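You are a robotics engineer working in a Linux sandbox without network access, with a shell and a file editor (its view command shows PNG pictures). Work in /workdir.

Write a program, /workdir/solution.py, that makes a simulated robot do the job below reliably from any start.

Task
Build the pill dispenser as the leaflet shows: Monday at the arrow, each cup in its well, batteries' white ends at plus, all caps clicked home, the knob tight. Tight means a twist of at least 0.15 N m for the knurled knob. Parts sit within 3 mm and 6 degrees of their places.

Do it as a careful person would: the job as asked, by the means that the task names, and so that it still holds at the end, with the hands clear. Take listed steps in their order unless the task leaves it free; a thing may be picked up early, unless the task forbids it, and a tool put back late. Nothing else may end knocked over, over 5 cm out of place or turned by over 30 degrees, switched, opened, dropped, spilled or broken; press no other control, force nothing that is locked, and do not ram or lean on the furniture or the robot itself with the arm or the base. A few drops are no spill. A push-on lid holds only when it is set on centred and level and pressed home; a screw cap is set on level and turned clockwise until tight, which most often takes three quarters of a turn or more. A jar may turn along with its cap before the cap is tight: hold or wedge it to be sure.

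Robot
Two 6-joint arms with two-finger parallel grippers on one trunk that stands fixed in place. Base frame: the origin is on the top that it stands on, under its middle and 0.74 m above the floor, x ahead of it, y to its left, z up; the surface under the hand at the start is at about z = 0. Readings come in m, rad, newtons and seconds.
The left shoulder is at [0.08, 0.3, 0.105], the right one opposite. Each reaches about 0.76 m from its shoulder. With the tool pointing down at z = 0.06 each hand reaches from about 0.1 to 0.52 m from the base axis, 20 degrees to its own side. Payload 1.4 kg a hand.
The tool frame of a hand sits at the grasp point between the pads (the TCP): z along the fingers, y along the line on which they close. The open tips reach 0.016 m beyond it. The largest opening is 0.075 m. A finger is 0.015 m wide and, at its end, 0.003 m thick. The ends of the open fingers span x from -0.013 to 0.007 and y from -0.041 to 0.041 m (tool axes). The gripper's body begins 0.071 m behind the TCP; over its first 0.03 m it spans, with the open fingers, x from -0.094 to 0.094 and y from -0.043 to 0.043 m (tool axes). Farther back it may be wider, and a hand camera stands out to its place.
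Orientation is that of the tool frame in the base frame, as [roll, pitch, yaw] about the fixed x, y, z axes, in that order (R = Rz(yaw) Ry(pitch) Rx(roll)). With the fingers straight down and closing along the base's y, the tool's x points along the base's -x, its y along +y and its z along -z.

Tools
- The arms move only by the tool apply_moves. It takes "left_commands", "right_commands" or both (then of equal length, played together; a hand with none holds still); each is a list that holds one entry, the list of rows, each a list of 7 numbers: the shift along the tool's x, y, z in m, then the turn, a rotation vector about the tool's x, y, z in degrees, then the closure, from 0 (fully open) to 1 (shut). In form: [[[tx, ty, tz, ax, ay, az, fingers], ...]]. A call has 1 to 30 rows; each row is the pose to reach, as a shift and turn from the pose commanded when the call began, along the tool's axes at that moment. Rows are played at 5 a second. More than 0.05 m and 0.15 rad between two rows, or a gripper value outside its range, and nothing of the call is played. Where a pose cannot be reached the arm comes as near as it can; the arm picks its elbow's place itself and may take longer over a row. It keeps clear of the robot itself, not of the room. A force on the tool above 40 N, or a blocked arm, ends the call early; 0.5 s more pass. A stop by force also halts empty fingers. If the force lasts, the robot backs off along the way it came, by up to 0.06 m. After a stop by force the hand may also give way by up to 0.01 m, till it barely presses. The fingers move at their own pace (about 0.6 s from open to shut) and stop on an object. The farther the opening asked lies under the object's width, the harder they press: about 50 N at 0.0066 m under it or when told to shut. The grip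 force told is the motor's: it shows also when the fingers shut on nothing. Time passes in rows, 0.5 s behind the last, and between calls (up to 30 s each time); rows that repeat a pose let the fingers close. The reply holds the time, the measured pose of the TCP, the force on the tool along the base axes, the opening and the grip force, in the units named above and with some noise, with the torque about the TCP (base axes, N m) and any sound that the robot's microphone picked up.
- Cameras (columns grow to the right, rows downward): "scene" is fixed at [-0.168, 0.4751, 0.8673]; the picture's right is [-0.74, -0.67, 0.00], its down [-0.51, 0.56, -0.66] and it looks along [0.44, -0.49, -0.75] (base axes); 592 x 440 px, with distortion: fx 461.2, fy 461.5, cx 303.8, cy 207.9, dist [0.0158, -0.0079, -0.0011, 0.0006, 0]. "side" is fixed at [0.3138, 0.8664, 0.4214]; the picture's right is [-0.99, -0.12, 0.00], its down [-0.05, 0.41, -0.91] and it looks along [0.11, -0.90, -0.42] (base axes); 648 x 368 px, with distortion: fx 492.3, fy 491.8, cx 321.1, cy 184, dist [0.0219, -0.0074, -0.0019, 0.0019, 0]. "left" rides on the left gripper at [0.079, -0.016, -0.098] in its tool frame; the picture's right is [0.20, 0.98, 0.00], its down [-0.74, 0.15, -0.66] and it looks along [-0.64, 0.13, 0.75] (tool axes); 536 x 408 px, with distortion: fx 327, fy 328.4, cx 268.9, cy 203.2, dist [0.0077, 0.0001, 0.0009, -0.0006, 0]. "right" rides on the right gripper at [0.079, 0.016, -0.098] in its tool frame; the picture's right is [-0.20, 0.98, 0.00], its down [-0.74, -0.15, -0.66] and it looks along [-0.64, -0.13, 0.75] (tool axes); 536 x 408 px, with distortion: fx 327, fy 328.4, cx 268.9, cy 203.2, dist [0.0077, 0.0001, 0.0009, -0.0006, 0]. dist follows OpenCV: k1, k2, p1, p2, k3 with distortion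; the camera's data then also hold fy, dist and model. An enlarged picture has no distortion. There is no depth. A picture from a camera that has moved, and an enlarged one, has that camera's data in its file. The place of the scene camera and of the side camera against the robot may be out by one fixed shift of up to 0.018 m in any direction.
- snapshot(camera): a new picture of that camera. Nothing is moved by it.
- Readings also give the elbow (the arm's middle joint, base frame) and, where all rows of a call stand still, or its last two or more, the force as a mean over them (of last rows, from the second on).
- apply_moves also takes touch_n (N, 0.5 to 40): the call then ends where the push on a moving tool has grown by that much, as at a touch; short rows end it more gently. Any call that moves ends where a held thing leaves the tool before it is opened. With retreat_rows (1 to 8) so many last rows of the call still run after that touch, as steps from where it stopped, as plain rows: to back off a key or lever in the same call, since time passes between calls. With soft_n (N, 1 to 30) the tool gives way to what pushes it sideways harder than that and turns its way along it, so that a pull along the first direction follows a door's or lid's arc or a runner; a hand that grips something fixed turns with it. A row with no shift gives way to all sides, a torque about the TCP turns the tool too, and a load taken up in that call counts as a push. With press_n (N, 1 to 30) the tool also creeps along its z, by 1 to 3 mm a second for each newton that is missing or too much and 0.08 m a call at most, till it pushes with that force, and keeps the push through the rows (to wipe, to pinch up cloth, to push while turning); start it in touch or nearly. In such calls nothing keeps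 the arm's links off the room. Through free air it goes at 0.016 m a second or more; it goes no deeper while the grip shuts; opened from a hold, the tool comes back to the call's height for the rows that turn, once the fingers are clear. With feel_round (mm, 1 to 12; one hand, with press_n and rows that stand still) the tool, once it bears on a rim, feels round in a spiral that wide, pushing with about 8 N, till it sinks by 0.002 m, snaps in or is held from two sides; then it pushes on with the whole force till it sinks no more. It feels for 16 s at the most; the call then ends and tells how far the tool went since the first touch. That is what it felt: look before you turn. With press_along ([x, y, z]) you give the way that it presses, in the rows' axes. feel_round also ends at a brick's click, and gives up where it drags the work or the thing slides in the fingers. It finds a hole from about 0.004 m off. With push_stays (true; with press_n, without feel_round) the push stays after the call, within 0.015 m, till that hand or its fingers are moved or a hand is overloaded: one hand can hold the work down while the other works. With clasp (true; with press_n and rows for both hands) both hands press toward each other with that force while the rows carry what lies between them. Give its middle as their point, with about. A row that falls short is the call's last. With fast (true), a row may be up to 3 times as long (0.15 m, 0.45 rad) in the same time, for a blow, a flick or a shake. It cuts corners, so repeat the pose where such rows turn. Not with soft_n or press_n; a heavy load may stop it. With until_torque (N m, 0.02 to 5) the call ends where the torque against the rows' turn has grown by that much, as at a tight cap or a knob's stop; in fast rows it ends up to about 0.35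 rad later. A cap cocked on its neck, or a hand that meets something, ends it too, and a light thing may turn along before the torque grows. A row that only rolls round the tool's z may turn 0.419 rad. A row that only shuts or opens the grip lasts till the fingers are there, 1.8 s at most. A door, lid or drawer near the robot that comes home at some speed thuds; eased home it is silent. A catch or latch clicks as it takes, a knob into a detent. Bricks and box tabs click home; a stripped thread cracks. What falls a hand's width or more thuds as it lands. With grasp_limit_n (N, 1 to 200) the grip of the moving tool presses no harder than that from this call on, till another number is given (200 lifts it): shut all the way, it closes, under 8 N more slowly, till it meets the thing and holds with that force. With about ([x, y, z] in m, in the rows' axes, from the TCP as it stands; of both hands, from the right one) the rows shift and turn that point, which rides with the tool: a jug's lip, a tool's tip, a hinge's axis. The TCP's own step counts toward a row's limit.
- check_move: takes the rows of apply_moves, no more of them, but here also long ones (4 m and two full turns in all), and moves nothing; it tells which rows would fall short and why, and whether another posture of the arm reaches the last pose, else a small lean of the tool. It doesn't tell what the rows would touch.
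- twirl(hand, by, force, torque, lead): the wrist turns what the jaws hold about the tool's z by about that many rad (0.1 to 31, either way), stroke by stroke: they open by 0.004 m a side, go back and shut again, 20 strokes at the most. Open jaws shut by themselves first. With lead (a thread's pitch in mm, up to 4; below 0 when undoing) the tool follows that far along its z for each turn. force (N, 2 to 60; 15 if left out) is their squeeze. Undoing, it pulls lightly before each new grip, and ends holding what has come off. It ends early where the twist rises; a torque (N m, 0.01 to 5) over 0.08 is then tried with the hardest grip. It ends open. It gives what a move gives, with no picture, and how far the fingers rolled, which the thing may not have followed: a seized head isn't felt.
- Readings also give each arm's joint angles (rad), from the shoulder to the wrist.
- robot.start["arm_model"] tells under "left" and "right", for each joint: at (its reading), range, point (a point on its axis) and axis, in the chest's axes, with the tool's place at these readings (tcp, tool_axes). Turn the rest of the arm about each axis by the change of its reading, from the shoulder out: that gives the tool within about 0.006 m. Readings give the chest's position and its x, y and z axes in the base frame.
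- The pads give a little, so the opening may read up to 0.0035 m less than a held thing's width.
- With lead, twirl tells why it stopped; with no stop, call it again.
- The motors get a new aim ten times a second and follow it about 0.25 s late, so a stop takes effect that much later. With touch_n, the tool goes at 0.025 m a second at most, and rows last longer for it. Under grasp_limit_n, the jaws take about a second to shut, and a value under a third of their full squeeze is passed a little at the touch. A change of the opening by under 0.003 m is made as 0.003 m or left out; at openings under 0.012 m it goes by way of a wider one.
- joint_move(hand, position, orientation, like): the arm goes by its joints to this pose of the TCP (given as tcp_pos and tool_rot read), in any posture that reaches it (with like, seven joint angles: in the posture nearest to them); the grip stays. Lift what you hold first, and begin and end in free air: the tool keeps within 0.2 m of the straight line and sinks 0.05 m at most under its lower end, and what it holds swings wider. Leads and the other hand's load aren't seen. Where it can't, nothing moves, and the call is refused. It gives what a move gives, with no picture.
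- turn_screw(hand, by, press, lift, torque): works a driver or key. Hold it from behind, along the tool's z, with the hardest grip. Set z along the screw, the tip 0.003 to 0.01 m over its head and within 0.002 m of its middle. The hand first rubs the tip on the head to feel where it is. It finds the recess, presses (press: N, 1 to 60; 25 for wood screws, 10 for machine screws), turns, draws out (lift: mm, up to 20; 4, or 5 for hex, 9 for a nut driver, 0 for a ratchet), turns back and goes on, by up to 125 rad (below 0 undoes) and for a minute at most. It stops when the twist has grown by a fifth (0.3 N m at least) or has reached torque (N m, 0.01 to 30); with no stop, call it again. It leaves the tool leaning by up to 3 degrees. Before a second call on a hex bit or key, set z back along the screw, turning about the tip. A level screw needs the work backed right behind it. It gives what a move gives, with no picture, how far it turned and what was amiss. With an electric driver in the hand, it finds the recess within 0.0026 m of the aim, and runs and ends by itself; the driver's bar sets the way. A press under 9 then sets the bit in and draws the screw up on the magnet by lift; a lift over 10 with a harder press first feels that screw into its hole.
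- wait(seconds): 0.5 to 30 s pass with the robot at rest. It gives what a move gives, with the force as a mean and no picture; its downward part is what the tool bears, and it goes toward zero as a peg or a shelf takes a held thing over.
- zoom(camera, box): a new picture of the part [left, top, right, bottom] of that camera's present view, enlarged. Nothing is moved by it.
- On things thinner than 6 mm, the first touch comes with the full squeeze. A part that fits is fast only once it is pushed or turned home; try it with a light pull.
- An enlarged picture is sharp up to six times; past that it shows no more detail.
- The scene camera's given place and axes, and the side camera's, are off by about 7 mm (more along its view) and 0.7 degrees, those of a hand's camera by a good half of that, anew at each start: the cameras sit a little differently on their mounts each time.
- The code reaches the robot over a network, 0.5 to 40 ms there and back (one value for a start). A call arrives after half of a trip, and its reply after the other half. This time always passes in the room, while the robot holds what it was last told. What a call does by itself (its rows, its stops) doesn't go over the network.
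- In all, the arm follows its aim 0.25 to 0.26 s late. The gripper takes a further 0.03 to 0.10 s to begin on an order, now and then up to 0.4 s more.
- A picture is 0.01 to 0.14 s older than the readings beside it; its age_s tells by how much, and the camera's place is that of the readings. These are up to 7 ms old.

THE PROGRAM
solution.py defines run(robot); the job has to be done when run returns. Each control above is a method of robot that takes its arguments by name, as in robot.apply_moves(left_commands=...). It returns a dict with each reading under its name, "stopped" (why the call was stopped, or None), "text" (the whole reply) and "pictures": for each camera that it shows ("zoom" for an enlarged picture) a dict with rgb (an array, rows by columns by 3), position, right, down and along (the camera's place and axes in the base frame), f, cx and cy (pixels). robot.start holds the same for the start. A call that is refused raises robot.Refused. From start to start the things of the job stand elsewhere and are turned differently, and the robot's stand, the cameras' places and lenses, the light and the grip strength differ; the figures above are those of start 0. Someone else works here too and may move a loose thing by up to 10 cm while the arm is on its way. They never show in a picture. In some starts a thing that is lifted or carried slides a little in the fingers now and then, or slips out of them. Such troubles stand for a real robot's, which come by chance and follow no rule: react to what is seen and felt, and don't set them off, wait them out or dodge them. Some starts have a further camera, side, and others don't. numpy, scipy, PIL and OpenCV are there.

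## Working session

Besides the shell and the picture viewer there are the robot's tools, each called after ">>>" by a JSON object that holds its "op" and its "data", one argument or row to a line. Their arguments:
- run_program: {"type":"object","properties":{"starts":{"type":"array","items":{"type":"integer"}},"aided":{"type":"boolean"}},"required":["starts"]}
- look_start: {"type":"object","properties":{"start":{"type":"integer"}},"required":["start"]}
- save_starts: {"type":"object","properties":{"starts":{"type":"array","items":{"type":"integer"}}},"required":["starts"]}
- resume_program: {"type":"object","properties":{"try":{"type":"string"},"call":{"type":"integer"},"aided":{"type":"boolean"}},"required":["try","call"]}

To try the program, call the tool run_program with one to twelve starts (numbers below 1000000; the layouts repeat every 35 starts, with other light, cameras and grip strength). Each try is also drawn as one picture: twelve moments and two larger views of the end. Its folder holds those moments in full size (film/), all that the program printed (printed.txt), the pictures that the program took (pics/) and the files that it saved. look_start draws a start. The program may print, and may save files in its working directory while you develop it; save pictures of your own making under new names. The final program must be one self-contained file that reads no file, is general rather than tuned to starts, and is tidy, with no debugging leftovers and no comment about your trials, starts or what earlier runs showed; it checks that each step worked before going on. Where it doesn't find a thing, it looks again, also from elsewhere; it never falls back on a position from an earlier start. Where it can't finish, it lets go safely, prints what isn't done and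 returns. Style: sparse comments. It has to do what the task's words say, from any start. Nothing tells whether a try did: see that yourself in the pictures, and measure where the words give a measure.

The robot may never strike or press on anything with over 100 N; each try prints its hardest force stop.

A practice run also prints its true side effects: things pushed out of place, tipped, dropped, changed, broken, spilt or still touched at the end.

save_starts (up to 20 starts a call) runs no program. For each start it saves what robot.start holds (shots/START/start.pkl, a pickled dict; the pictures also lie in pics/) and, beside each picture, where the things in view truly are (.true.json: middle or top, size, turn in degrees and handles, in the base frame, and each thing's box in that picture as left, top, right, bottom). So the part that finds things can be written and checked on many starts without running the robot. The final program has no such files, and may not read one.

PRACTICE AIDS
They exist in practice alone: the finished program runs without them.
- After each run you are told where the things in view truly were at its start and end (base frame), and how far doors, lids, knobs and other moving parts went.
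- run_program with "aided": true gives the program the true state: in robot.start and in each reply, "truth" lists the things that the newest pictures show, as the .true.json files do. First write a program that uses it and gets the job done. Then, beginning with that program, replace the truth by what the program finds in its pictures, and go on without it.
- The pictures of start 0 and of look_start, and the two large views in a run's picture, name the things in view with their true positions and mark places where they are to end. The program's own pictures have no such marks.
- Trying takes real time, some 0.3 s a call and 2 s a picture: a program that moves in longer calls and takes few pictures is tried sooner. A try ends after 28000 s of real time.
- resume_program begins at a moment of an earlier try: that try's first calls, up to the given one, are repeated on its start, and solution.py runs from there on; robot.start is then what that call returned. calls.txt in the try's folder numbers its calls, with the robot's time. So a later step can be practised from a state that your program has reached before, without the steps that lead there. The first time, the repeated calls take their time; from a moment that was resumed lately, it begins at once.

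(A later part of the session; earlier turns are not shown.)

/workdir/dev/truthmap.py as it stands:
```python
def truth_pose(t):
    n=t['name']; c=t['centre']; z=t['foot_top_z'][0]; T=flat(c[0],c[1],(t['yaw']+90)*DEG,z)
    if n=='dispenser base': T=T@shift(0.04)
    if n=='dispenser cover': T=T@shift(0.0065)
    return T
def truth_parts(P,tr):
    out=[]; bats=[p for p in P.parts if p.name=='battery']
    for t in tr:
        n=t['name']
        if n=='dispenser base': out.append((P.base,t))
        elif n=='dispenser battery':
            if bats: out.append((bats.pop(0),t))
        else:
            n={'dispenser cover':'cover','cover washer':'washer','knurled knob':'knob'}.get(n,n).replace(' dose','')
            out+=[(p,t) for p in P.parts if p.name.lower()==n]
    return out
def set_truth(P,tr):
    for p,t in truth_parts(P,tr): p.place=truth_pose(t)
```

```bash
cd /workdir; cat src/60_plan.py src/75_search.py
```

```text
# ---------------------------------------------------------------- planning

YAWS = np.arange(36) * 10 * DEG
TILTS = np.array([-36, -28, -20, -10, 0, 6, 12, 20, 28, 36, 44, 52]) * DEG
PINCH = np.array([0, 0, 0.011])  # where the pads meet a part, in the tool frame
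MARGIN = 0.02
HOVER = 0.045
SPINDLE = 0.1


def grasps(part):
    """Poses of the tool on a part, by yaw and tilt."""
    G = tool((0, 0, 0), YAWS[:, None], TILTS)
    height = part.tip + 5 * MM + 3 * MM * abs(np.sin(TILTS))
    return shift(z=height) @ G @ shift(*-PINCH)


def opening(part, spare=22 * MM):
    return min(part.width + (min(spare, 11 * MM) if part.carrier else spare), OPEN)


def makeshift_grasps(part):
    """Yields grips that only do for moving a part: poses of the tool, their costs, the opening and the width held."""
    sides = [(90, part.width, part.length), (0, part.length, part.width)] if part.ways else [(0, part.width, part.width)]
    for (side, width, length), skew in itertools.product(sides, (0, -10, 10, -20, 20, -40, 40) if part.ways else (0,)):
        slope, reach = np.tan(abs(skew) * DEG), length / 2 - 8 * MM
        gap = width * np.hypot(1, slope) + 12 * MM * slope + 11 * MM
        if gap > OPEN + MM or width / 2 * slope > length / 2 - 2 * MM:
            continue
        yaws = side * DEG + np.array([0, np.pi]) if part.ways else YAWS
        offsets = (0, -reach, reach) if part.length > part.width and reach > 0 else (0,)
        leans = np.array([0, -1, 1]) * min(15 * DEG, 9 * MM / gap) * (part.radius < 0.06)
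        yaw, offset, tilt, lean = (a.ravel() for a in np.meshgrid(yaws, offsets, TILTS, leans))
        height = np.maximum(part.tip, (gap / 2 + 3 * MM) * abs(lean)) + 5 * MM + 3 * MM * abs(np.sin(tilt))
        G = flat(0, 0, yaw, height) @ tool(vector(offset, 0, 0), skew * DEG, tilt) @ frame(rx(lean)) @ shift(*-PINCH)
        yield G, 0.4 * slope + 8 * abs(offset) + abs(lean) + tilt ** 2, min(gap, OPEN), width


class Planner:
    """Knows where things are, and finds grips, views and ways that keep clear of them."""

    def __init__(self, robot):
        self.robot = robot
        self.arms = left, right = Arm(robot, 'left'), Arm(robot, 'right')
        left.other, right.other = right, left
        self.base, self.parts = leaflet_steps()
        self.wheel, self.cover, self.washer, self.knob = self.parts[4], *self.parts[-4:-1]
        self.stand = self.washer.carrier = washer_stand()
        self.bench, self.room = None, MOUNTINGS
        self.random = np.random.default_rng(0)

    def holder(self, part):
        return next((arm for arm in self.arms if arm.load is part), None)

    def things(self, without=()):
        """The solids of all that is known to stand on the table."""
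        left_out = [*without, *(arm.load for arm in self.arms if arm.load)]
        known = [p for p in [self.base, self.stand, *self.parts] if p.pose is not None and not p.on(*left_out)]
        return [solid for part in known for solid in placed(part.solids, part.pose)]

    def whole(self, part):
        """The solids of a part and of all that is on it. Edges under the cover are too faint to go by."""
        if part is self.washer.carrier:
            return part.solids + placed(self.washer.solids, shift(z=STAND))
        solids = part.solids + [s for p in self.parts if p.home and p.host is part for s in placed(self.whole(p), p.place)]
        if part is self.wheel and self.cover.home:
            solids = placed(solids, np.eye(4))
            for solid in solids:
                solid.edges = ''
        return solids

    def obstacles(self, without=()):
        return self.room + self.things(without)

    def headroom(self, arm, q):
        """How far the hand and its load are above the heights at which moved things might stand."""
        centres, radii = arm.balls(q, OPEN, self.load_balls(arm))
        spindle = 0 if self.base.place is None else norm((centres - self.base.pose[:3, 3])[..., :2]) - radii
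        return (centres[..., 2] - radii - np.clip(SPINDLE + 0.11 - spindle, 0.06, SPINDLE + 0.005)).min(-1)

    def clearance(self, arm, q, gap, solids, load=None, other=None, berth=0.022):
        """The least distance of an arm and its load from the solids, itself and the other arm."""
        centres, radii = arm.balls(q, gap, load)
        least = distance_to(solids, centres, 0.09) - radii
        limbs = len(radii) - len(LIMBS)
        least[..., limbs] = 1
        least[..., BULK] = np.minimum(least, centres[..., 2] - radii)[..., BULK]
        far, sizes = arm.other.balls(arm.other.q if other is None else other, OPEN)
        if abs(far[:, 1] - centres[..., 1].mean()).min() < 0.7:
            apart = np.sqrt(np.maximum((centres ** 2).sum(-1)[..., None] + (far ** 2).sum(-1) - 2 * centres @ far.T, 0))
            least = np.minimum(least, (apart - sizes).min(-1) - radii - berth)
        own = norm(centres[..., :limbs, None, :] - centres[..., None, limbs:limbs + 2, :]).min(-1) - radii[:limbs] - 0.03
        return np.minimum(least.min(-1), own.min(-1))

    @staticmethod
    def load_balls(arm):
        return None if arm.load is None else np.c_[apply(arm.grip, arm.load.balls[:, :3]), arm.load.balls[:, 3]]

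    def route(self, arm, goal, gap):
        """Corners, in joint space, of a short way to the goal."""
        ends = np.array([arm.aim, goal])
        clear = partial(self.clearance, arm, gap=gap, solids=self.obstacles() + BERTH, load=self.load_balls(arm))
        end_poses, end_room, end_height = arm.pose_at(ends), clear(ends), self.headroom(arm, ends)

        def passable(a, b):
            q = arm.rows_to(b, a, step=0.015)
            away = arm.pose_at(q)[:, None, :3, 3] - end_poses[:, :3, 3]
            high = self.headroom(arm, q) >= np.minimum((end_height + 0.7 * norm(away[..., :2])).min(1) - 0.012, 0)
            return (high.all() and np.isfinite(arm.reluctance(arm.pose_at(q[norm(away[:, 0]) > 0.02]))).all()
                    and (clear(q) >= np.minimum((end_room + 0.2 * norm(away)).min(1), MARGIN) - 3 * MM).all())

        if passable(*ends):
            return [goal]
        lifts = np.array([[0, 0, 0, 0, 0, 0], [0, 0, -0.1, 0, 0, 0], [0, 0, -0.2, 0, 0, 0], [0, -0.1, -0.1, 0, 0, 0]])
        raised = arm.joints_for(shift(z=np.array([0, 0.02, 0.04, 0.07])[:, None]) @ end_poses)
        raised = (raised[..., None, :] + lifts).reshape(-1, 6)[2 * len(lifts):]
        folded = vector(np.linspace(ends[0, 0], goal[0], 3)[:, None], [-0.2, -0.55], [1.7, 1.9], 1.35, np.pi / 2, 0)
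        for boldness in (0.3, 0.6, 1.0, 1.4, 1.8):
            share = np.clip(self.random.uniform(-0.4, 1.4, (500, 1)), 0, 1)
            q = ends[0] + share * (goal - ends[0]) + self.random.normal(0, boldness, (500, 6)) * [0.15, 0.3, 0.3, 0.25, 0.06, 0.3]
            q = np.r_[raised, folded.reshape(-1, 6), q]
            q = q[(arm.room(q) > 0.04) & (skeleton(arm.side, q)[1][:, 2, 2] < -0.5)]
            nodes = np.r_[ends, q[(clear(q) > 0.75 * MARGIN) & (self.headroom(arm, q) > 0)][:70]]
            lengths = norm((nodes[:, None] - nodes) * [1, 1, 1, 0.8, 0.8, 0.3]) + 0.1
            lengths[0, 1] = lengths[1, 0] = np.inf
            tried = set()
            for _ in range(150):
                before = shortest_path(lengths, indices=0, return_predecessors=True)[1]
                way = [1]
                while way[-1] > 0:
                    way.append(before[way[-1]])
                if way[-1] < 0:
                    break
                for a, b in zip(way, way[1:]):
                    if (a, b) not in tried and not passable(nodes[b], nodes[a]):
                        lengths[a, b] = lengths[b, a] = np.inf
                        break
                    tried.add((a, b))
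                else:
                    return nodes[way[-2::-1]]
        raise NoWay('no clear way')

    def above(self, arm, T, least, gap):
        """The lowest pose over T, at least that far up, that has headroom; else the best that the arm reaches."""
        heights = least + np.arange(-4, 12) * 0.008
        poses = shift(z=heights) @ T
        q = arm.joints_for(poses)
        fine = (arm.room(q) > 0.03) & np.isfinite(arm.reluctance(poses))
        if not fine.any():
            raise NoWay('out of reach')
        heights, poses, q = heights[fine], poses[fine], q[fine]
        clear = self.clearance(arm, q, gap, self.obstacles() + BERTH, self.load_balls(arm))
        merit = 10 * np.minimum(heights, least) + 4 * np.minimum(clear, 0.004) + np.minimum(self.headroom(arm, q), 0.004)
        return poses[merit.argmax()]

    def travel(self, arm, T, gap=None):
        for _ in range(5):
            corners = [arm.aim, *self.route(arm, arm.joints_for(T), max(arm.gap, gap or 0))]
            rows = np.concatenate([[*arm.rows_to(b, a), b] for a, b in zip(corners, corners[1:])])
            checked = rows[np.unique(np.linspace(0, len(rows) - 1, 30).round().astype(int))]
            refused = [row for row in arm.refusals(checked, gap) if row >= min(2, len(checked) - 1)]
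            if not refused:
                arm.play(rows, gap)
                if arm.cut_short:
                    raise Trouble('stopped on the way')
                return arm.catch_up(corners[-2])
            barred = arm.pose_at(checked[refused[0]])
            if norm((barred - arm.pose)[:3, 3]) > 0.03 or not self.withdraw(arm):
                arm.shunned.append((barred, np.inf))
        raise NoWay('no way past the robot itself')

    def withdraw(self, arm):
        """Moves a cramped hand a little up and out from the robot, if there is room."""
        q = arm.joints_for(shift(*0.025 * (UP + unit((arm.pose[:3, 3] - arm.foot) * [1, 1, 0]))) @ arm.pose)
        free = arm.room(q) > 0.03 and self.clearance(arm, q, arm.gap, self.obstacles(), self.load_balls(arm)) > 0
        if free:
            arm.play(arm.rows_to(q))
        return free and not arm.cut_short

    def resting(self, arm):
        """The joint angles of an arm that is folded, and turned as far from the work as the room allows."""
        heading = arm.side * np.arange(0 if self.bench is None else 70, -21, -10) * DEG
        q = arm.joints_for(tool(arm.foot + vector(0.25 * np.cos(heading), 0.25 * np.sin(heading), 0.17), heading, 15 * DEG))
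        return q[np.argmax(np.minimum(self.clearance(arm, q, OPEN, self.room), 0.025))]

    def rest(self, arm):
        T = arm.pose_at(self.resting(arm))
        if norm(between(arm.pose, T)[:3]) > 0.03:
            self.travel(arm, T)

    def give_way(self, arm):
        self.rest(arm.other)

    def effort(self, arm, T, lift, gap, solids, berth=0.022):
        """How awkward it is to come down from `lift` to each of the poses T; inf where the arm can't."""
        q = arm.joints_for(shift(z=np.array([0, 0.4, 1])[:, None] * lift) @ T.reshape(-1, 4, 4))
        room, cost = arm.room(q).min(0), np.full(q.shape[1], np.inf)
        ok = np.flatnonzero(room > 0.045)
        if len(ok):
            clear = self.clearance(arm, q[:, ok], gap, solids, None, self.resting(arm.other), berth).min(0)
            centres, radii = arm.balls(q[:, ok], gap)
            near = (distance_to(BERTH, centres, 0.08) - radii)[..., :-len(LIMBS)].min((0, 2))
            cramp = np.maximum(q[0, ok, 2] - 2.0, 0) + 25 * np.maximum(0.015 - near, 0)
            cost[ok] = np.where(clear > 0, 0.06 / room[ok] + 0.003 / (abs(clear) + 0.002) + cramp, np.inf)
        return cost.reshape(T.shape[:-2]) + arm.reluctance(T)

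    def permits(self, arm, T, lift, gap):
        """Asks the robot whether it would come down to T and push there, also from a little nearer to itself."""
        way = shift(z=np.array([1, 0.66, 0.33, 0]) * lift) @ T
        q, nearer = arm.joints_for(np.array([way, shift(*6 * MM * unit(arm.foot - T[:3, 3])) @ way]))
        rows = np.r_[np.linspace(arm.aim, q[0], 20), q[1:], q[-1:] + arm.give(q[-1], 3), nearer[::-1]]
        refused = [row for row in arm.refusals(rows, gap) if row >= 19]
        only_just = bool(refused) and refused[0] >= 24
        if not refused or only_just and arm.reluctance(T) > 0:
            return True
        arm.shunned.append((T, 0.7 if only_just else np.inf))
        return False

    def grip_costs(self, part, pose, lift, spare):
        """Costs by arm, yaw and tilt of holding the part at this pose."""
        costs = np.full((2, len(YAWS), len(TILTS)), np.inf)
        yaws = np.arange(9, 45, 36 // (part.ways or 36)) % 36
        T, solids = pose @ grasps(part)[yaws], self.obstacles([part])
        for k, arm in enumerate(self.arms):
            costs[k, yaws] = self.effort(arm, T, lift, opening(part, spare), solids) + 2.5 * (TILTS - 4 * DEG) ** 2
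        return costs

    @staticmethod
    def lift_over(part):
        """How far above its seat a part has to come in."""
        threaded = not part.seat[:2, 3].any()
        return SPINDLE + 0.014 - part.seat[2, 3] if threaded else HOVER

    @staticmethod
    def raised(part, pose):
        """That pose, so much higher that fingers which reach below the part are clear of what it lies on."""
        return pose @ shift(z=max(2 * MM - part.tip, 0))

    def seat_costs(self, part):
        costs = self.grip_costs(part, self.raised(part, part.host.pose @ part.seat), self.lift_over(part), 8 * MM)
        return np.max([np.roll(costs, k, 1) for k in range(-3, 4)], 0) if part is self.knob else costs

    def free_spots(self, part):
        """Places on the table where the part can be put down for a new grip, the roomiest near its seat first."""
        spots = vector(*np.meshgrid(np.arange(0.12, 0.5, 0.025), np.arange(-0.6, 0.6, 0.025)), 0.006).reshape(-1, 3)
        room = distance_to(self.obstacles([part]) + BERTH, spots, part.radius + 0.06) - part.radius
        cost = norm(spots - part.host.pose[:3, 3]) + 0.5 * norm(spots - part.pose[:3, 3]) - 4 * room
        chosen = []
        for spot in spots[np.argsort(cost)][room[np.argsort(cost)] > 0.018]:
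            if all(norm(spot - earlier) > 0.06 for earlier in chosen):
                chosen.append(spot)
        return chosen[:16] or [part.pose[:3, 3]]

    def cheapest_move(self, part):
        """The arm, its grip and where the part goes: onto its seat if one grip will do, else onto a free spot."""
        holder = self.holder(part)
        if holder:
            taking = np.full((2, len(YAWS), len(TILTS)), np.inf)
            taking[holder.choice] = 0
        else:
            taking = self.grip_costs(part, self.raised(part, part.pose), HOVER, 22 * MM)
        placing = self.seat_costs(part)
        steps = np.arange(0, 36, 36 // (part.turns or 36))
        turned = np.array([np.roll(placing, -k, 1) for k in steps])
        total = taking + turned
        k, arm, yaw, tilt = np.unravel_index(total.argmin(), total.shape)
        best = total.min(), arm, yaw, tilt, part.seat @ flat(0, 0, YAWS[steps[k]]), True
        if best[0] > 2.6 and part is not self.washer:
            later = turned.min(0)
            turns = np.arange(0, 9 if part.ways == 4 else 36, 3 if part.ways else 36)
< truncated 59 characters >pots(part), turns):
                pose = flat(spot[0], spot[1], YAWS[turn])
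                there = self.grip_costs(part, pose, HOVER, 22 * MM)
                for k in range(1 if part.ways else 36):
                    rolled = np.roll(there, -k, 1)
                    total = taking + rolled + (rolled + later).min() + 1.0
                    if total.min() < best[0]:
                        best = (total.min(), *np.unravel_index(total.argmin(), total.shape), pose @ flat(0, 0, YAWS[k]), False)
        cost, *choice, target, final = best
        if not np.isfinite(cost):
            raise NoWay('no grip reaches the ' + part.name)
        return tuple(choice), target, final

    def next_move(self, part):
        """The cheapest move that the robot permits: the arm, where the part goes and whether that is its seat."""
        for _ in range(40):
            choice, target, final = self.cheapest_move(part)
            arm, G, gap = self.arms[choice[0]], grasps(part)[choice[1:]], opening(part)
            self.give_way(arm)
            end, lift = (self.raised(part, part.host.pose @ target), self.lift_over(part)) if final else (target, HOVER)
            if (arm.load or self.permits(arm, part.pose @ G, HOVER, gap)) and self.permits(arm, end @ G, lift, gap):
                arm.choice = choice
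                return arm, target, final
        raise NoWay('no grip reaches the ' + part.name)

    def makeshift_move(self, part):
        """The arm, the grip, its opening and its width for a part that lies too near the robot for a proper grip."""
        solids, options = [solid for solid in self.obstacles([part]) if solid not in FEET], []
        for arm, (G, costs, gap, width) in itertools.product(self.arms, makeshift_grasps(part)):
            costs = costs + self.effort(arm, part.pose @ G, 0.03, gap, solids, -0.01)
            options += [(cost, arm, pose, gap, width) for cost, pose in zip(costs, G) if np.isfinite(cost)]
        first = min(options, key=lambda option: option[0], default=[0, None])[1]
        for _, arm, G, gap, width in sorted(options, key=lambda option: (option[1] is not first, option[0]))[:400]:
            self.give_way(arm)
            if self.permits(arm, part.pose @ G, 0.03, gap):
                return arm, G, gap, width
        raise NoWay('no grip reaches the ' + part.name)

    def resting_place(self, arm):
        """A pose on the table in which the arm can put its load down as it holds it."""
        part = arm.load
        spots = np.array(self.free_spots(part))
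        poses = flat(spots[:, :1], spots[:, 1:2], YAWS)
        costs = self.effort(arm, poses @ inv(arm.grip), HOVER, opening(part), self.obstacles() + BERTH)
        costs += 0.05 * np.arange(len(spots))[:, None]
        if not np.isfinite(costs).any():
            raise NoWay('no place to put the ' + part.name + ' down')
        return poses[np.unravel_index(costs.argmin(), costs.shape)]

    def viewpoints(self, arm, point, distances, tilts=(-15, 0, 10, 20, 30), leans=(0,)):
        """Poses of the tool from which its camera looks at the point, and their costs."""
        yaw, tilt, lean, distance = (a.ravel() for a in np.meshgrid(np.arange(-100, 101, 20), tilts, leans, distances))
        T = tool((0, 0, 0), arm.heading(point) + yaw * DEG, tilt * DEG) @ frame(rx(lean * DEG))
        camera = T @ arm.mount()
        T[:, :3, 3] = point - camera[:, :3, 3] - distance[:, None] * (camera[:, :3, :3] @ unit(np.array([0, -0.3, 1])))
        q = arm.joints_for(T)
        keep = (arm.room(q) > 0.06) & (abs(q[:, 0]) < 1.9) & (T[:, 0, 3] > 0.06)
        T, q, distance = T[keep], q[keep], distance[keep]
        if not len(T):
            return T, distance
        keep = self.clearance(arm, q, OPEN, self.obstacles() + BERTH, self.load_balls(arm), self.resting(arm.other)) > MARGIN
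        keep &= (self.headroom(arm, q) > 0) & np.isfinite(arm.reluctance(T))
        slant = 1 - unit(apply(T, arm.mount()[:3, 3]) - point)[:, 2]
        return T[keep], (5 * distance + 2 * slant + 0.05 / arm.room(q))[keep]




SURE, LIKELY = 0.5, 0.33


class Searcher(Watcher):
    """Finds things whose place is not known."""

    def __init__(self, robot):
        super().__init__(robot)
        self.lost = set()
        self.fixed_cameras = {camera: picture['rgb'].shape[1::-1] for camera, picture in robot.start['pictures'].items()
                              if camera in ('scene', 'side')}

    def overview(self, camera):
        """A picture from a fixed camera."""
        reply = self.robot.zoom(camera=camera, box=[0, 0, *self.fixed_cameras[camera]])
        return self.without_arms(View(reply['pictures']['zoom']))

    def find_bench(self, view):
        """Places the bench by its leaflet, with slack for the fixed camera's error."""
        poses = flat(*np.meshgrid([0.42, 0.52, 0.62], np.arange(-0.5, 0.51, 0.1))).reshape(-1, 4, 4)
        fits = [Fit([view], LEAFLET, T, leeway(T, T, [30, 30, 0.2], [0.1, 0.1, 3]) + leeway(T, view.T, [5] * 3, [0.5] * 3),
                    reach=10) for _, T in slide(view, LEAFLET, poses, 0.08, keep=6)]
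        best = max(fits, key=lambda fit: fit.score * np.sqrt(fit.count), default=None)
        if best is not None and best.score > 0.45:
            self.bench = levelled(best.T)
            self.room = MOUNTINGS + [solid for slack in ((0, 0), (-0.035, -0.03), (-0.035, 0.03))
                                     for solid in placed(BENCH, self.bench @ shift(*slack))]

    def refit_bench(self, views):
        views = [view for view in views if len(Edges(view, LEAFLET, self.bench)) > 25]
        doubt, T = leeway(self.bench, self.bench, [20, 20, 0.5], [0.05, 0.05, 2]), self.bench
        for reach in (24, 16, 8):
            fit = Fit(views, LEAFLET, self.bench, doubt, reach=reach, start=T)
            T = fit.T
        if fit.score > 0.35:
            self.bench = levelled(T)
            self.room = MOUNTINGS + placed(BENCH, self.bench)

    def table(self):
        """Points of the table on which parts may lie, and how likely each is to hold one."""
        grid = vector(*np.meshgrid(np.arange(-0.53, 0.15, 0.03), np.arange(-0.52, 0.57, 0.03)), 0.015).reshape(-1, 3)
        cells = apply(self.bench, grid)
        inner = (abs(grid[:, :2] - [-0.2, 0.02]) < [0.26, 0.47]).all(1)
        free = distance_to(MOUNTINGS + placed(BENCH, self.bench), cells, 0.01) > 0
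        return cells[free], np.where(inner, 1.0, 0.25)[free]

    def shown(self, view, cells):
        """Which cells a view shows well."""
        sight_lines = cells + np.linspace(0.05, 0.6, 12)[:, None, None] * (view.eye - cells)
        free = distance_to(MOUNTINGS + placed(LEAFLET, self.bench), sight_lines, 0.02).min(0) > 0.005
        return free & self.in_sight(view, apply(inv(view.T), cells), view.eye - cells) & view.shows(view.pixel(cells), 0)

    @staticmethod
    def in_sight(lens, local, away):
        share = (lens.f * local[..., :2] / np.maximum(local[..., 2:], 1e-3) + lens.centre) / lens.size
        beside_fingers = abs(share[..., 0] - 0.5) > 0.9 * (share[..., 1] - 0.25)
        return (abs(share - 0.5) < 0.44).all(-1) & beside_fingers & (norm(away) < 0.55) & (unit(away)[..., 2] > 0.5)

    def sweep(self, cells, weights):
        """Yields views from the free hands, each time of the weightiest cells that have not been seen yet."""
        closeness = np.exp(-(norm(cells[:, None] - cells) / 0.12) ** 2)
        arm = None
        while weights.sum() > 1:
            aim = (closeness @ weights * (weights > 0)).argmax()
            options = []
            for seer in (seer for seer in self.arms if seer.load is None):
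                T, cost = self.viewpoints(seer, cells[aim], (0.25, 0.32, 0.4, 0.5), (-30, -15, 0, 15), (-20, 0, 20))
                if len(T):
                    camera = T @ seer.mount()
                    seen = self.in_sight(Camera(seer.lens, np.eye(4)), apply(inv(camera), cells), camera[:, None, :3, 3] - cells)
                    cost = 0.3 * cost - seen @ weights / (closeness[aim] @ weights) + 0.15 * self.random.random(len(T))
                    options.append((cost.min() + 0.4 * (seer is not arm), seer, T[cost.argmin()]))
            weights = weights * (1 - 0.7 * closeness[aim])
            if options:
                _, arm, T = min(options, key=lambda option: option[0])
                try:
                    self.give_way(arm)
                    self.travel(arm, T, 0.004)
                except NoWay:
                    continue
                view = self.without_arms(arm.view())
                weights = weights * ~self.shown(view, cells)
                yield view

    def examine(self, view, part, point):
        """Tries the part with its patch at that point; returns how well it fits, and its pose."""
        _, radius, middle = part.patch
        count = int(min(1500 * part.radius, 35) / part.turns) + 1 if part.turns else 1
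        poses = flat(*point[:2], np.arange(count) / count * 2 * np.pi / max(part.turns, 1), point[2]) @ shift(*-middle)
        solids, around, finds = self.whole(part), self.things([part]), [(0.0, None)]
        for vote, T in slide(view, solids, poses, 0.65 * radius, around, 2):
            if vote < 0.15:
                continue
            if part is self.base:
                fit = self.loose_fit(view, solids, T, around)
            else:
                doubt = leeway(T, T, [8, 8, 0.2], [0.1, 0.1, 6 * bool(part.turns) + 0.01])
                fit = Fit([view], solids, T, doubt + leeway(T, view.T, [1] * 3, [0.3] * 3), around, 6)
            shown = view.shows(view.pixel(apply(fit.T, part.corners))).mean() / (0.6 if part is self.base else 0.85)
            finds.append((fit.score * min(shown, 1) * colour_match(view, part, fit.T), levelled(fit.T, T[2, 3])))
        return max(finds, key=lambda find: find[0])

    def plausible(self, view, middle, level, footprint):
        """Whether there is room to stand on that level, and nothing known is between the camera and `middle`."""
        solids = MOUNTINGS + placed(BENCH, self.bench) + self.things()
        sight_line = middle + np.linspace(0.003, 0.3, 100)[:, None] * unit(view.eye - middle)
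        free = distance_to(solids, np.r_[vector(*footprint.T[:2], level + 2 * MM), sight_line], 0.01).min() > 0
        if level > MM:
            return free and distance_to(solids, vector(*middle[:2], level - MM), 0.01) < 0
        return free and (abs(apply(inv(self.bench), middle)[:2] - [-0.2, 0.02]) < [0.38, 0.62]).all()

    def allot(self, finds, parts):
        """Shares the sites of the finds out among the parts so that they fit best in all; returns the least score."""
        sites, best = [], {}
        for score, name, T, view in sorted(finds, key=lambda find: -find[0]):
            part = next((part for part in parts if part.name == name), None)
            if part and self.plausible(view, apply(T, part.patch[2]), T[2, 3], apply(T, 0.7 * part.balls[:, :3])):
                near = [k for k, site in enumerate(sites) if norm(site - T[:2, 3]) < 0.028]
                sites += [] if near else [T[:2, 3]]
                best.setdefault((near[0] if near else len(sites) - 1, name), (score, T))
        table = np.array([[best.get((k, part.name), [0])[0] for k in range(len(sites) + len(parts))] for part in parts])
        rows, columns = linear_sum_assignment(table, maximize=True)
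        for part, k in zip(parts, columns):
            part.place = best.get((k, part.name), (0, None))[1]
        return table[rows, columns].min()

    def spot(self, views, parts, levels=(0.0,)):
        """Looks for these parts in one view after the other, and returns the views; those not found get no place."""
        groups = [[part for part in parts if (part.radius > 0.06) == large] for large in (True, False)]
        finds, used = [], []
        for view in views:
            least = 1
            used.append(view)
            for part in parts:
                part.place = None
            for group in filter(None, groups):
                for part, level in itertools.product({part.name: part for part in group}.values(), levels):
                    settled = [apply(T, part.patch[2]) for score, name, T, _ in finds if name == part.name and score > 0.65]
                    points = [p for p in patches(view, part.patch, level) if self.plausible(view, p, level, p[None])
                              and all(norm(p - earlier) > 1.2 * part.patch[1] for earlier in settled)]
                    for point in points[:3] if part.radius < 0.06 or not settled else []:
                        score, T = self.examine(view, part, point)
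                        finds += [(score, part.name, T, view)] * int(score > LIKELY)
                least = min(least, self.allot(finds, group))
            if least > SURE:
                break
        return used

    def find(self, part):
        """Looks for one part round its last place, also on top of wide things; failing that, for all loose parts."""
        cells, weights = self.table()
        near = 0 if part.place is None else norm(cells[:, :2] - part.place[:2, 3]) < 0.12 + part.radius / 2
        tops = {round(s.T[2, 3] + s.z[1], 3) for s in self.things([part]) if s.reach > 0.04 + part.radius and not s.bore}
        overviews = map(self.overview, self.fixed_cameras if part is self.base else ())
        self.spot(itertools.chain(overviews, self.sweep(cells, 0.1 * weights + near)), [part], {0.0, STAND} | tops)
        if part.place is None and part is not self.base:
            self.spot(self.sweep(cells, weights), self.loose_parts())
        if part.place is None:
            raise Missing(f'the {part.name} is not to be found')

    def locate(self, part):
        """Finds a part again if it was missed."""
        if part in self.lost or part.place is None:
            self.find(part)
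            self.lost.discard(part)
            if part is self.base:
                self.inspect(part)

    def loose_parts(self):
        return [part.carrier or part for part in self.parts if not part.home and not self.holder(part)]

    def survey(self):
        """Finds the bench and the base, learns the arms' errors there, and finds the parts."""
        for camera in [*self.fixed_cameras] * 2:
            if self.bench is None:
                self.find_bench(self.overview(camera))
            for arm in self.arms:
                self.rest(arm)
        if self.bench is None:
            raise Trouble('the leaflet is not to be found')
        self.find(self.base)
        album = []
        for arm in self.arms:
            album += self.calibrate(arm, self.base)
            for view in album:
                view.T = view.arm.pose_at(view.q) @ view.arm.mount()
            self.refit_bench(album)
        cells, weights = self.table()
        for view in album:
            weights = weights * (1 - 0.7 * self.shown(view, cells))
        self.refit_bench(self.spot(itertools.chain(album, self.sweep(cells, weights)), self.loose_parts()))
```

```bash
cd /workdir; grep -n "== state" runs/036_start62/log.txt | tail -4; awk '/== state 14/{f=1} f' runs/036_start62/log.txt | head -150; cat dev/hooks.py dev/trace.py dev/x9.py 2>/dev/null | head -150
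```

```text
338:== state 10 call 1084 t 665
363:== state 11 call 1162 t 700
403:== state 12 call 1326 t 797
430:== state 13 call 1397 t 831


# ================= DEV HOOKS
import pickle, time, os, sys, traceback
np.set_printoptions(precision=2, suppress=True, linewidth=200)
exec(open('/workdir/dev/truthmap.py').read())


class Spy:
    def __init__(s, robot):
        s.robot, s.start, s.Refused, s.n, s.truth, s.last, s.texts = robot, robot.start, robot.Refused, 0, robot.start.get('truth', []), robot.start, []
    def __getattr__(s, name):
        f = getattr(s.robot, name)
        def call(**k):
            s.n += 1
            r = f(**k)
            if r.get('truth') and r.get('pictures'): s.truth = r['truth']
            if 't' in r: s.last = r
            extra = [l for l in r['text'].split('\n') if not any(l.startswith(p) for p in ('t:', 'stops so far', 'left_', 'right_', 'chest', 'pictur', 'Pictur')) and 'joints allow' not in l]
            if name not in ('zoom', 'snapshot') and (name != 'check_move' or 'fall short' in r['text']) and any(e.strip() for e in extra): log('   [%d %s] %s' % (s.n, name, ' | '.join(e for e in extra if e.strip())[:400]))
            return r
        return call

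LOG = open('log.txt', 'w')
def log(*a):
    print(*a, file=LOG, flush=True)

def true_of(job, part):
    c = [truth_pose(t) for p, t in truth_parts(job, job.robot.truth) if p.name == part.name]
    held = [a for a in job.arms if a.load is part]
    at = held[0].pose @ held[0].grip if held else part.pose
    return min(c, key=lambda T: norm(T[:3, 3] - at[:3, 3])) if c else None

def fmt(step): return '[%5.1f %5.1f %5.1f | %4.1f %4.1f %5.1f]' % (*(step[:3] / MM), *(step[3:] / DEG))

def draw(view, fits):
    im = view.rgb[:, :, ::-1].copy()
    cs, _ = cv2.findContours(view.hidden, cv2.RETR_LIST, cv2.CHAIN_APPROX_SIMPLE); cv2.drawContours(im, cs, -1, (255, 128, 0), 1)
    for f in fits:
        for e in f.edges:
            if e.view is not view: continue
            for p, k in zip(view.pixel(apply(f.T, e.local)), e.misses(f.T, 1.5)[1]):
                cv2.circle(im, tuple(np.round(p * 16).astype(int)), 16, (0, 255, 0) if k > 0.4 else (255, 0, 255), -1, cv2.LINE_AA, 4)
    return im

def dump(job, name):
    st = dict(n=job.robot.n, sightings=job.sightings, marks=job.marks, bench=job.bench, room=[(s.__dict__) for s in job.room], cams=job.fixed_cameras, stand=job.stand.place, off_stand=job.washer.carrier is None,
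              parts=[(p.place, p.home) for p in [job.base] + job.parts],
              arms=[{k: (job.parts.index(v) if isinstance(v, Part) else v) for k, v in a.__dict__.items() if k not in ('robot', 'finger_views', 'other')} for a in job.arms])
    pickle.dump(st, open('state_%s.pkl' % name, 'wb')); log('== state', name, 'call', job.robot.n, 't %.0f' % job.robot.last['t'])

def undump(job, path):
    st = pickle.load(open(path, 'rb')); job.bench = st['bench']; job.sightings, job.marks = st['sightings'], st['marks']; job.robot.n = st['n']
    job.fixed_cameras = st.get('cams', {'scene': (592, 440)}); job.room = []; job.stand.place = st['stand']
    for d in st['room']:
        s = Solid.__new__(Solid); s.__dict__.update(d); job.room.append(s)
    for p, (a, b) in zip([job.base] + job.parts, st['parts']): p.place, p.home = a, b
    if job.washer.home or st.get('off_stand'): job.washer.carrier = None
    for a, d in zip(job.arms, st['arms']):
        a.__dict__.update(d); a.load = None if a.load is None else job.parts[a.load]

def stub_survey(job):
    set_truth(job, job.robot.truth)
    v = View(job.robot.start['pictures']['scene'])
    job.bench = flat(0.53, slide(v, LEAFLET, [flat(0.53, job.base.pose[1, 3])], 0.1)[0][1][1, 3])

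T0 = time.time(); FITS = []
def force(job, arm): return np.array(job.robot.last[arm.hand + '_force'])
def wrap_method(cls, name, after=None, before=None):
    f = getattr(cls, name)
    def g(self, *a, **k):
        if before: before(self, *a, **k)
        r = f(self, *a, **k)
        if after: after(self, r, *a, **k)
        return r
    setattr(cls, name, g)

def snap(job, views, fit, tag):
    for v, k in zip(views, 'abcdefgh'): cv2.imwrite('fit_%03d%s_%s.jpg' % (job.robot.n, k, tag.replace(' ', '')), draw(v, [fit]))

def true_step(job, part):
    a, b = true_of(job, part), true_of(job, part.host)
    return None if a is None or b is None else inv(b) @ a

def true_rel(job, part):
    a, b = true_of(job, part), true_of(job, part.host)
    return '' if a is None or b is None else 'TRUE ' + fmt(between(part.seat, inv(b) @ a))

def pack(v): return dict(pic={**v.picture, 'rgb': cv2.imencode('.jpg', v.rgb, [cv2.IMWRITE_JPEG_QUALITY, 96])[1]}, T=v.T, hand=v.hand, hidden=np.packbits(v.hidden))
def record(job, kind, arm, views, part, args, fit):
    with open('fits.pkl', 'ab') as f:
        pickle.dump(dict(kind=kind, n=job.robot.n, views=[pack(v) for v in views], part=([job.base] + job.parts).index(part) if part in [job.base] + job.parts else part.name, args=args, T=fit.T, score=fit.score, bench=job.bench, stand=job.stand.place, off_stand=job.washer.carrier is None, rel=None if part.host is None and arm.load is None else true_step(job, arm.load or part),
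                         places=[(p.place, p.home) for p in [job.base] + job.parts], load=None if arm.load is None else job.parts.index(arm.load), grip=arm.grip), f)

def t_refit(job, fit, arm, views, part, guess, *a):
    log('  %d refit %s %.2f n %d' % (job.robot.n, part.name, fit.score, fit.count), fmt(between(guess, fit.T))); snap(job, views, fit, part.name)
    record(job, 'refit', arm, views, part, (guess,) + a, fit)
def t_grip(job, fit, arm, view, mm, *a):
    log('  %d grip%s %.2f n %d' % (job.robot.n, ' loose' * (mm > 1), fit.score, fit.count), fmt(between(arm.grip, inv(view.hand) @ fit.T)), 'gap %.1f' % (arm.gap / MM)); snap(job, [view], fit, 'held' + 'loose' * (mm > 1))
    if mm < 1: record(job, 'grip', arm, [view], arm.load, (mm,) + a, fit)
wrap_method(Watcher, 'refit', t_refit); wrap_method(Watcher, 'refit_grip', t_grip)
wrap_method(Planner, 'next_move', lambda job, r, part: log('##', part.name, r[0].hand, 'tilt %.0f' % (TILTS[r[0].choice[2]] / DEG), 'shunned', len(r[0].shunned), 'final', r[2], 'call', job.robot.n, 't %.0f real %.0f cpu %.0f' % (job.robot.last['t'], time.time() - T0, time.process_time())))
wrap_method(Handler, 'grasp', lambda job, r, arm, part, m=None: log('  took: gap %.1f' % (arm.gap / MM), 'grip vs plan', fmt(between(inv(m[0] if m else grasps(part)[arm.choice[1:]]), arm.grip))))
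wrap_method(Planner, 'makeshift_move', lambda job, r, part: log('## makeshift', part.name, r[0].hand, fmt(between(tool((0, 0, 0), yaw_of(r[1] @ frame(FLIP))), r[1])), 'yaw %.0f' % (yaw_of(r[1] @ frame(FLIP)) / DEG), r[2:], 'shunned', len(r[0].shunned), 'call', job.robot.n))
wrap_method(Handler, 'put_down', lambda job, r, arm, pose: log('  put down at', pose[:2, 3], 'call', job.robot.n))
wrap_method(Job, 'stays', lambda job, r, *a: log('  stays', r))
wrap_method(Searcher, 'find', lambda job, r, part: log('  found', part.name, part.place[:2, 3], 'call', job.robot.n))
wrap_method(Job, 'sight_seat', lambda job, r, arm, *a: log('    seen rel', fmt(between(np.eye(4), inv(r) @ arm.pose @ arm.grip)), true_rel(job, arm.load)))
wrap_method(Handler, 'lower', lambda job, r, arm, T, h, free=False: log('  %d lower %s' % (job.robot.n, r), 'to %.1f' % (h[-1] / MM), fmt(between(T, arm.pose)), force(job, arm)))
_push = Arm.push
def push(arm, F):
    p = arm.pose; _push(arm, F); log('  push', F, fmt(between(p, arm.pose)))
Arm.push = push
_catch = Arm.catch_up
def catch_up(arm, before):
    c, u = arm.command, arm.unsure; _catch(arm, before); d = between(c, arm.command)
    if u > 0.11 or norm(d[:3]) > 0.4 * MM: log('  catch up', arm.hand, '%.2f' % u, fmt(d / u))
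Arm.catch_up = catch_up

def note_trouble(self, e, **k): log('!!', repr(e), '>'.join(x.name for x in traceback.extract_tb(e.__traceback__) if x.name != 'g'), 'call', self.robot.n)
wrap_method(Job, 'recover', before=note_trouble)
_follow = Arm.follow
def follow(arm, poses, **k):
    _follow(arm, poses, **k)
    if 'until_torque' in k: log('  stroke', arm.robot.n, len(poses), fmt(between(poses[-1], arm.pose)), (arm.aim - arm.q)[5] / DEG, arm.robot.last[arm.hand + '_torque'], arm.cut_short)
Arm.follow = follow
_persist = Job.persist
def persist(job, step, *parts):
    if RESUME and step == job.survey:
        undump(job, RESUME); [a.take(job.robot.start) for a in job.arms]; return
    if parts and job.parts.index(parts[0]) not in WHICH: return
    r = _persist(job, step, *parts)
    if r: note_trouble(job, r); log('GAVE UP')
    elif step == job.survey: report(job); dump(job, 'survey')
    elif parts: log('  done', true_rel(job, parts[0])); dump(job, str(job.parts.index(parts[0])) + 't' * (step == job.tighten))
    return r
Job.persist = persist
_run = run
def run(robot):
    try: _run(Spy(robot))
    except Exception: log(traceback.format_exc()); print('CRASH')
    log('END real %.0f cpu %.0f' % (time.time() - T0, time.process_time()))
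RESUME = None; WHICH = range(16)

def report(job):
    log('bench', job.bench[:2, 3] / MM, yaw_of(job.bench) / DEG, len(job.marks))
    tr = truth_parts(job, job.robot.start.get('truth', []))
    for p in [job.base] + job.parts:
        c = [truth_pose(t) for q, t in tr if q.name == p.name]
        log('  ', p.name, None if p.pose is None else fmt(min((between(T, p.pose) for T in c), key=lambda d: norm(d[:3]))) if c else p.pose[:2, 3])
```

```bash
cd /workdir; cat src/10_geom.py src/20_solids.py; ls dev; ls runs/036_start62 | head -20; ls runs/036_start62 | wc -l
```

```text
"""Builds the weekly pill dispenser in the order of its leaflet.

Every part has a small solid model. The hand cameras fit these models to the edges in their pictures, so that a held
part is steered against its seat as one camera sees both, whatever the error of the arm's own readings.
"""
import copy
import itertools
import re
from functools import partial

import cv2
import numpy as np
from scipy.optimize import least_squares, linear_sum_assignment
from scipy.sparse.csgraph import shortest_path
from scipy.spatial import ConvexHull
from scipy.spatial.transform import Rotation

MM, DEG = 0.001, np.pi / 180
EYE = np.eye(3)
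UP = np.array([0.0, 0.0, 1.0])


class Trouble(Exception):
    """A step did not go as meant."""


class NoWay(Trouble):
    """The arm can't get there."""


class Missing(Trouble):
    """A search has found nothing."""


class Lost(Trouble):
    """A part is not where it was."""

    def __init__(self, part):
        super().__init__(f'the {part.name} is not where it was')
        self.part = part


# ---------------------------------------------------------------- geometry (on single poses or stacks of them)

def about_axis(axis, angle):
    R, i, j = np.zeros(np.shape(angle) + (3, 3)), (axis + 1) % 3, (axis + 2) % 3
    R[..., axis, axis] = 1
    R[..., i, i] = R[..., j, j] = np.cos(angle)
    R[..., j, i], R[..., i, j] = np.sin(angle), -np.sin(angle)
    return R


rx, ry, rz = (partial(about_axis, axis) for axis in range(3))


def vector(*parts):
    return np.stack(np.broadcast_arrays(*parts), -1).astype(float)


def frame(R=EYE, p=(0, 0, 0)):
    T = np.zeros(np.broadcast_shapes(np.shape(R)[:-2], np.shape(p)[:-1]) + (4, 4))
    T[..., :3, :3], T[..., :3, 3], T[..., 3, 3] = R, p, 1
    return T


def shift(x=0.0, y=0.0, z=0.0):
    return frame(EYE, vector(x, y, z))


def flat(x, y, yaw=0.0, z=0.0):
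    return frame(rz(yaw), vector(x, y, z))


def inv(T):
    R = T[..., :3, :3].swapaxes(-1, -2)
    return frame(R, -(R @ T[..., :3, 3:])[..., 0])


def apply(T, points):
    stacked = T.ndim > 2 and np.ndim(points) > 1
    return points @ T[..., :3, :3].swapaxes(-1, -2) + (T[..., None, :3, 3] if stacked else T[..., :3, 3])


def norm(v):
    return np.sqrt(np.square(v).sum(-1))


def unit(v):
    return v / np.maximum(norm(v), 1e-12)[..., None]


def wrap(angle, period=2 * np.pi):
    return (angle + period / 2) % period - period / 2


def yaw_of(T):
    return np.arctan2(T[..., 1, 0] - T[..., 0, 1], T[..., 0, 0] + T[..., 1, 1])


def lean_of(T):
    return np.arccos(np.clip(T[..., 2, 2], -1, 1))


def levelled(T, z=0.0):
    return flat(T[0, 3], T[1, 3], yaw_of(T), z)


def nudged(T, step):
    """T after a shift step[:3] and a turn step[3:] about its origin, both in the outer axes."""
    return frame(Rotation.from_rotvec(step[..., 3:]).as_matrix() @ T[..., :3, :3], T[..., :3, 3] + step[..., :3])


def between(A, B):
    """The step that nudges A onto B."""
    turn = Rotation.from_matrix(B[..., :3, :3] @ A[..., :3, :3].swapaxes(-1, -2)).as_rotvec()
    return np.concatenate([B[..., :3, 3] - A[..., :3, 3], turn], -1)


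def leeway(T, pivot, mm, degrees):
    """The covariance of a pose T that may shift along, and turn about, the axes of `pivot` by so much."""
    R, lever = pivot[:3, :3], np.cross(EYE, pivot[:3, 3] - T[:3, 3])
    modes = np.block([[R, lever @ R], [0 * R, R]]) * np.r_[np.multiply(mm, MM), np.multiply(degrees, DEG)]
    return modes @ modes.T


# ---------------------------------------------------------------- solids

class Solid:
    """A convex prism, a cylinder or a tube along the z of its own frame, sized in mm. Without a colour it is clear."""

    def __init__(self, z, colour, outline=None, radius=0.0, bore=0.0, at=(0, 0), R=EYE, fillet=0.0, edges='sfc'):
        self.z = np.array(z, float) * MM
        self.colour = None if colour is None else np.array(colour, float)
        self.radius, self.bore, self.fillet = radius * MM, bore * MM, fillet * MM
        self.T = frame(R, np.r_[at, 0][:3] * MM)
        self.edges = edges  # which to look for: s silhouettes, f the foot's rim, c creases; e: light or dark, either way
        self.outline = None if outline is None else np.array(outline, float) * MM
        if outline is not None:
            self.sides = np.roll(self.outline, -1, 0) - self.outline
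            self.normals = np.c_[unit(self.sides)[:, ::-1] * [1, -1], np.zeros(len(outline))]
            self.offsets = (self.normals[:, :2] * self.outline).sum(1)
        ring = self.radius * rz(np.arange(16) * np.pi / 8)[:, :2, 0] if outline is None else self.outline
        self.corners = np.concatenate([np.c_[ring, np.full(len(ring), height)] for height in self.z])
        self.reach = norm(ring).max()

    def distance(self, points):
        if self.outline is None:
            out = norm(points[..., :2])
            aside = np.maximum(out - self.radius, self.bore - out) if self.bore else out - self.radius
        else:
            aside = (points @ self.normals.T - self.offsets).max(-1)
        above = np.maximum(points[..., 2] - self.z[1], self.z[0] - points[..., 2])
        return np.where((aside > 0) & (above > 0), np.hypot(aside, above), np.maximum(aside, above))

    def hit(self, eye, rays):
        """Where rays enter the solid (inf if never), and whether they enter by an end face."""
        with np.errstate(divide='ignore', invalid='ignore'):
            a, b = (self.z[:, None] - eye[2]) / rays[:, 2]
            face, leave = np.minimum(a, b), np.maximum(a, b)
            if self.outline is None:
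                near, far = self.crossing(eye, rays, self.radius)
            else:
                slope = rays @ self.normals.T
                t = (self.offsets - self.normals @ eye) / slope
                near, far = np.where(slope < 0, t, -np.inf).max(1), np.where(slope >= 0, t, np.inf).min(1)
            enter = np.maximum(face, near)
            if self.bore:
                near, exit_ = self.crossing(eye, rays, self.bore)
                enter = np.where((near < enter) & (enter < exit_), exit_, enter)
            return np.where((enter < np.minimum(leave, far)) & (enter > 0), enter, np.inf), enter == face

    @staticmethod
    def crossing(eye, rays, radius):
        a, b = (rays[:, :2] ** 2).sum(1), rays[:, :2] @ eye[:2]
        root = np.sqrt(b * b - a * (eye[:2] @ eye[:2] - radius ** 2))
        return (-b - root) / a, (-b + root) / a

    def rims(self, eye, spacing):
        """Points on the edges that face the eye: as if sharp, as rounded, and their directions."""
        pieces = []

        def add(points, along, one, other):
            pieces.append(np.stack(np.broadcast_arrays(points, along, one, other)))

        def line(a, b, one, other):
            n = int(norm(b - a) / spacing + 0.6)
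            add(a + (np.arange(n)[:, None] + 0.5) / max(n, 1) * (b - a), unit(b - a), one, other)

        if self.outline is None:
            for radius, sign in ((self.radius, 1), (self.bore, -1)):
                n = max(int(2 * np.pi * radius / spacing), 8) if radius else 0
                a = (np.arange(n) + 0.3) * 2 * np.pi / max(n, 1)
                out = np.c_[np.cos(a), np.sin(a), 0 * a]
                for z, end in zip(self.z, (-UP, UP)):
                    add(out * radius + UP * z, np.cross(UP, out), end, out * sign)
        else:
            for k, (corner, side) in enumerate(zip(self.outline, self.sides)):
                for z, end in zip(self.z, (-UP, UP)):
                    line(np.r_[corner, z], np.r_[corner + side, z], end, self.normals[k])
                line(np.r_[corner, self.z[0]], np.r_[corner, self.z[1]], self.normals[k - 1], self.normals[k])
        sharp, along, one, other = np.concatenate(pieces, 1)
        facing = ((eye - sharp) * one).sum(1) > 0, ((eye - sharp) * other).sum(1) > 0
        crease = facing[0] & facing[1]
        wanted = np.where(one[:, 2] < 0, 'f' in self.edges, 's' in self.edges)
        keep = (facing[0] != facing[1]) & wanted | crease & ('c' in self.edges) & (along[:, 2] == 0)
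        outward = unit(np.cross(along, eye - sharp))
        outward *= np.sign((outward * (one + other)).sum(1))[:, None]
        outward[crease] = unit(one + other)[crease]
        found = [np.stack([sharp, sharp + self.fillet * (outward - one - other), along])[:, keep]]
        if self.outline is None and 's' in self.edges and norm(eye[:2]) > self.radius:
            pieces.clear()
            for sign in (-1, 1):
                a = np.arctan2(eye[1], eye[0]) + sign * np.arccos(self.radius / norm(eye[:2]))
                foot = self.radius * np.array([np.cos(a), np.sin(a), 0])
                line(foot + UP * (self.z[0] + self.fillet), foot + UP * (self.z[1] - self.fillet), UP, UP)
            found.append(np.concatenate(pieces, 1)[[0, 0, 1]])
        return np.concatenate(found, 1)


class Dome(Solid):
    """The upper half of an ellipsoid that stands on z[0]."""

    def to_ball(self, eye):
        scale = np.array([self.radius, self.radius, np.ptp(self.z)])
        return (eye - UP * self.z[0]) / scale, scale

    def hit(self, eye, rays):
        eye, scale = self.to_ball(eye)
        a, b = ((rays / scale) ** 2).sum(1), rays / scale @ eye
        with np.errstate(invalid='ignore'):
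            enter = (-b - np.sqrt(b * b - a * (eye @ eye - 1))) / a
            return np.where(enter > 0, enter, np.inf), enter < 0

    def rims(self, eye, spacing):
        eye, scale = self.to_ball(eye)
        across = unit(np.cross(eye, [0.6, 0.8, 0.0]))
        a = np.arange(0, 2 * np.pi, spacing / self.radius)[:, None]
        out = np.cos(a) * across + np.sin(a) * np.cross(unit(eye), across)
        points = (eye / (eye @ eye) + out * np.sqrt(max(1 - 1 / (eye @ eye), 0))) * scale + UP * self.z[0]
        return np.stack([points, points, unit(np.cross(eye, out) * scale)])[:, points[:, 2] > self.z[0]]


def box(x, y, z, colour, **more):
    a, b = (x[1] - x[0]) / 2, (y[1] - y[0]) / 2
    return Solid(z, colour, [(-a, -b), (a, -b), (a, b), (-a, b)], at=(np.mean(x), np.mean(y)), **more)


def block(at, size, z, colour, **more):
    return box(at[0] + np.array([-0.5, 0.5]) * size[0], at[1] + np.array([-0.5, 0.5]) * size[1], z, colour, **more)


def disc(radius, z, colour, **more):
    return Solid(z, colour, radius=radius, **more)


def placed(solids, T):
    copies = [copy.copy(solid) for solid in solids]
    for solid in copies:
        solid.T = T @ solid.T
    return copies


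def distance_to(solids, points, limit):
    """How far each point is from the nearest solid, up to a limit."""
    shape, points = points.shape[:-1], points.reshape(-1, 3)
    least = np.full(len(points), float(limit))
    x, y, z = np.ascontiguousarray(points.T)
    for solid in solids:
        corners = apply(solid.T, solid.corners)
        low, high = corners.min(0) - limit, corners.max(0) + limit
        near = np.flatnonzero((z < high[2]) & (y > low[1]) & (y < high[1]) & (x > low[0]) & (x < high[0]))
        if len(near):
            least[near] = np.minimum(least[near], solid.distance((points[near] - solid.T[:3, 3]) @ solid.T[:3, :3]))
    return least.reshape(shape)


Pbase.pkl
armerr.pkl
ba0.py
base0.py
basemodel.py
baseviews.pkl
benches.pkl
benches.py
build.sh
cases.pkl
cfg.py
e1.py
e2.py
e3.py
e4.py
fake.py
hooks.py
inject.py
inject_plan.txt
jointexp.py
jointexp2.py
k0.py
lay.py
lib.py
map.py
mont.py
names.py
pack.py
plan_test.py
rec.py
replay.py
selfdata.pkl
slides.py
src_old
stat.py
sub.py
t.py
t1.py
t10.py
t11.py
t12.py
t13.py
t14.py
t15.py
t16.py
t17.py
t18.py
t19.py
t2.py
t20.py
t21.py
t22.py
t23.py
t24.py
t3.py
t4.py
t5.py
t6.py
t7.py
t8.py
t9.py
trace.py
truthmap.py
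tune.py
util.py
vdata.py
why.sh
x1.py
x10.py
x11.py
x12.py
x13.py
x14.py
x2.py
x3.py
x4.py
x5.py
x6.py
x7.py
x8.py
x9.py
calls.txt
film
film.png
fit_100a_battery.jpg
fit_1013a_Fridaycup.jpg
fit_1020a_cupwheel.jpg
fit_1020a_held.jpg
fit_1020a_heldloose.jpg
fit_1020b_cupwheel.jpg
fit_1032a_cupwheel.jpg
fit_1032a_held.jpg
fit_1032a_heldloose.jpg
fit_1032b_cupwheel.jpg
fit_1056a_cupwheel.jpg
fit_1056a_held.jpg
fit_1056a_heldloose.jpg
fit_1056b_cupwheel.jpg
fit_1078a_cupwheel.jpg
fit_1078a_held.jpg
fit_1078a_heldloose.jpg
594
```

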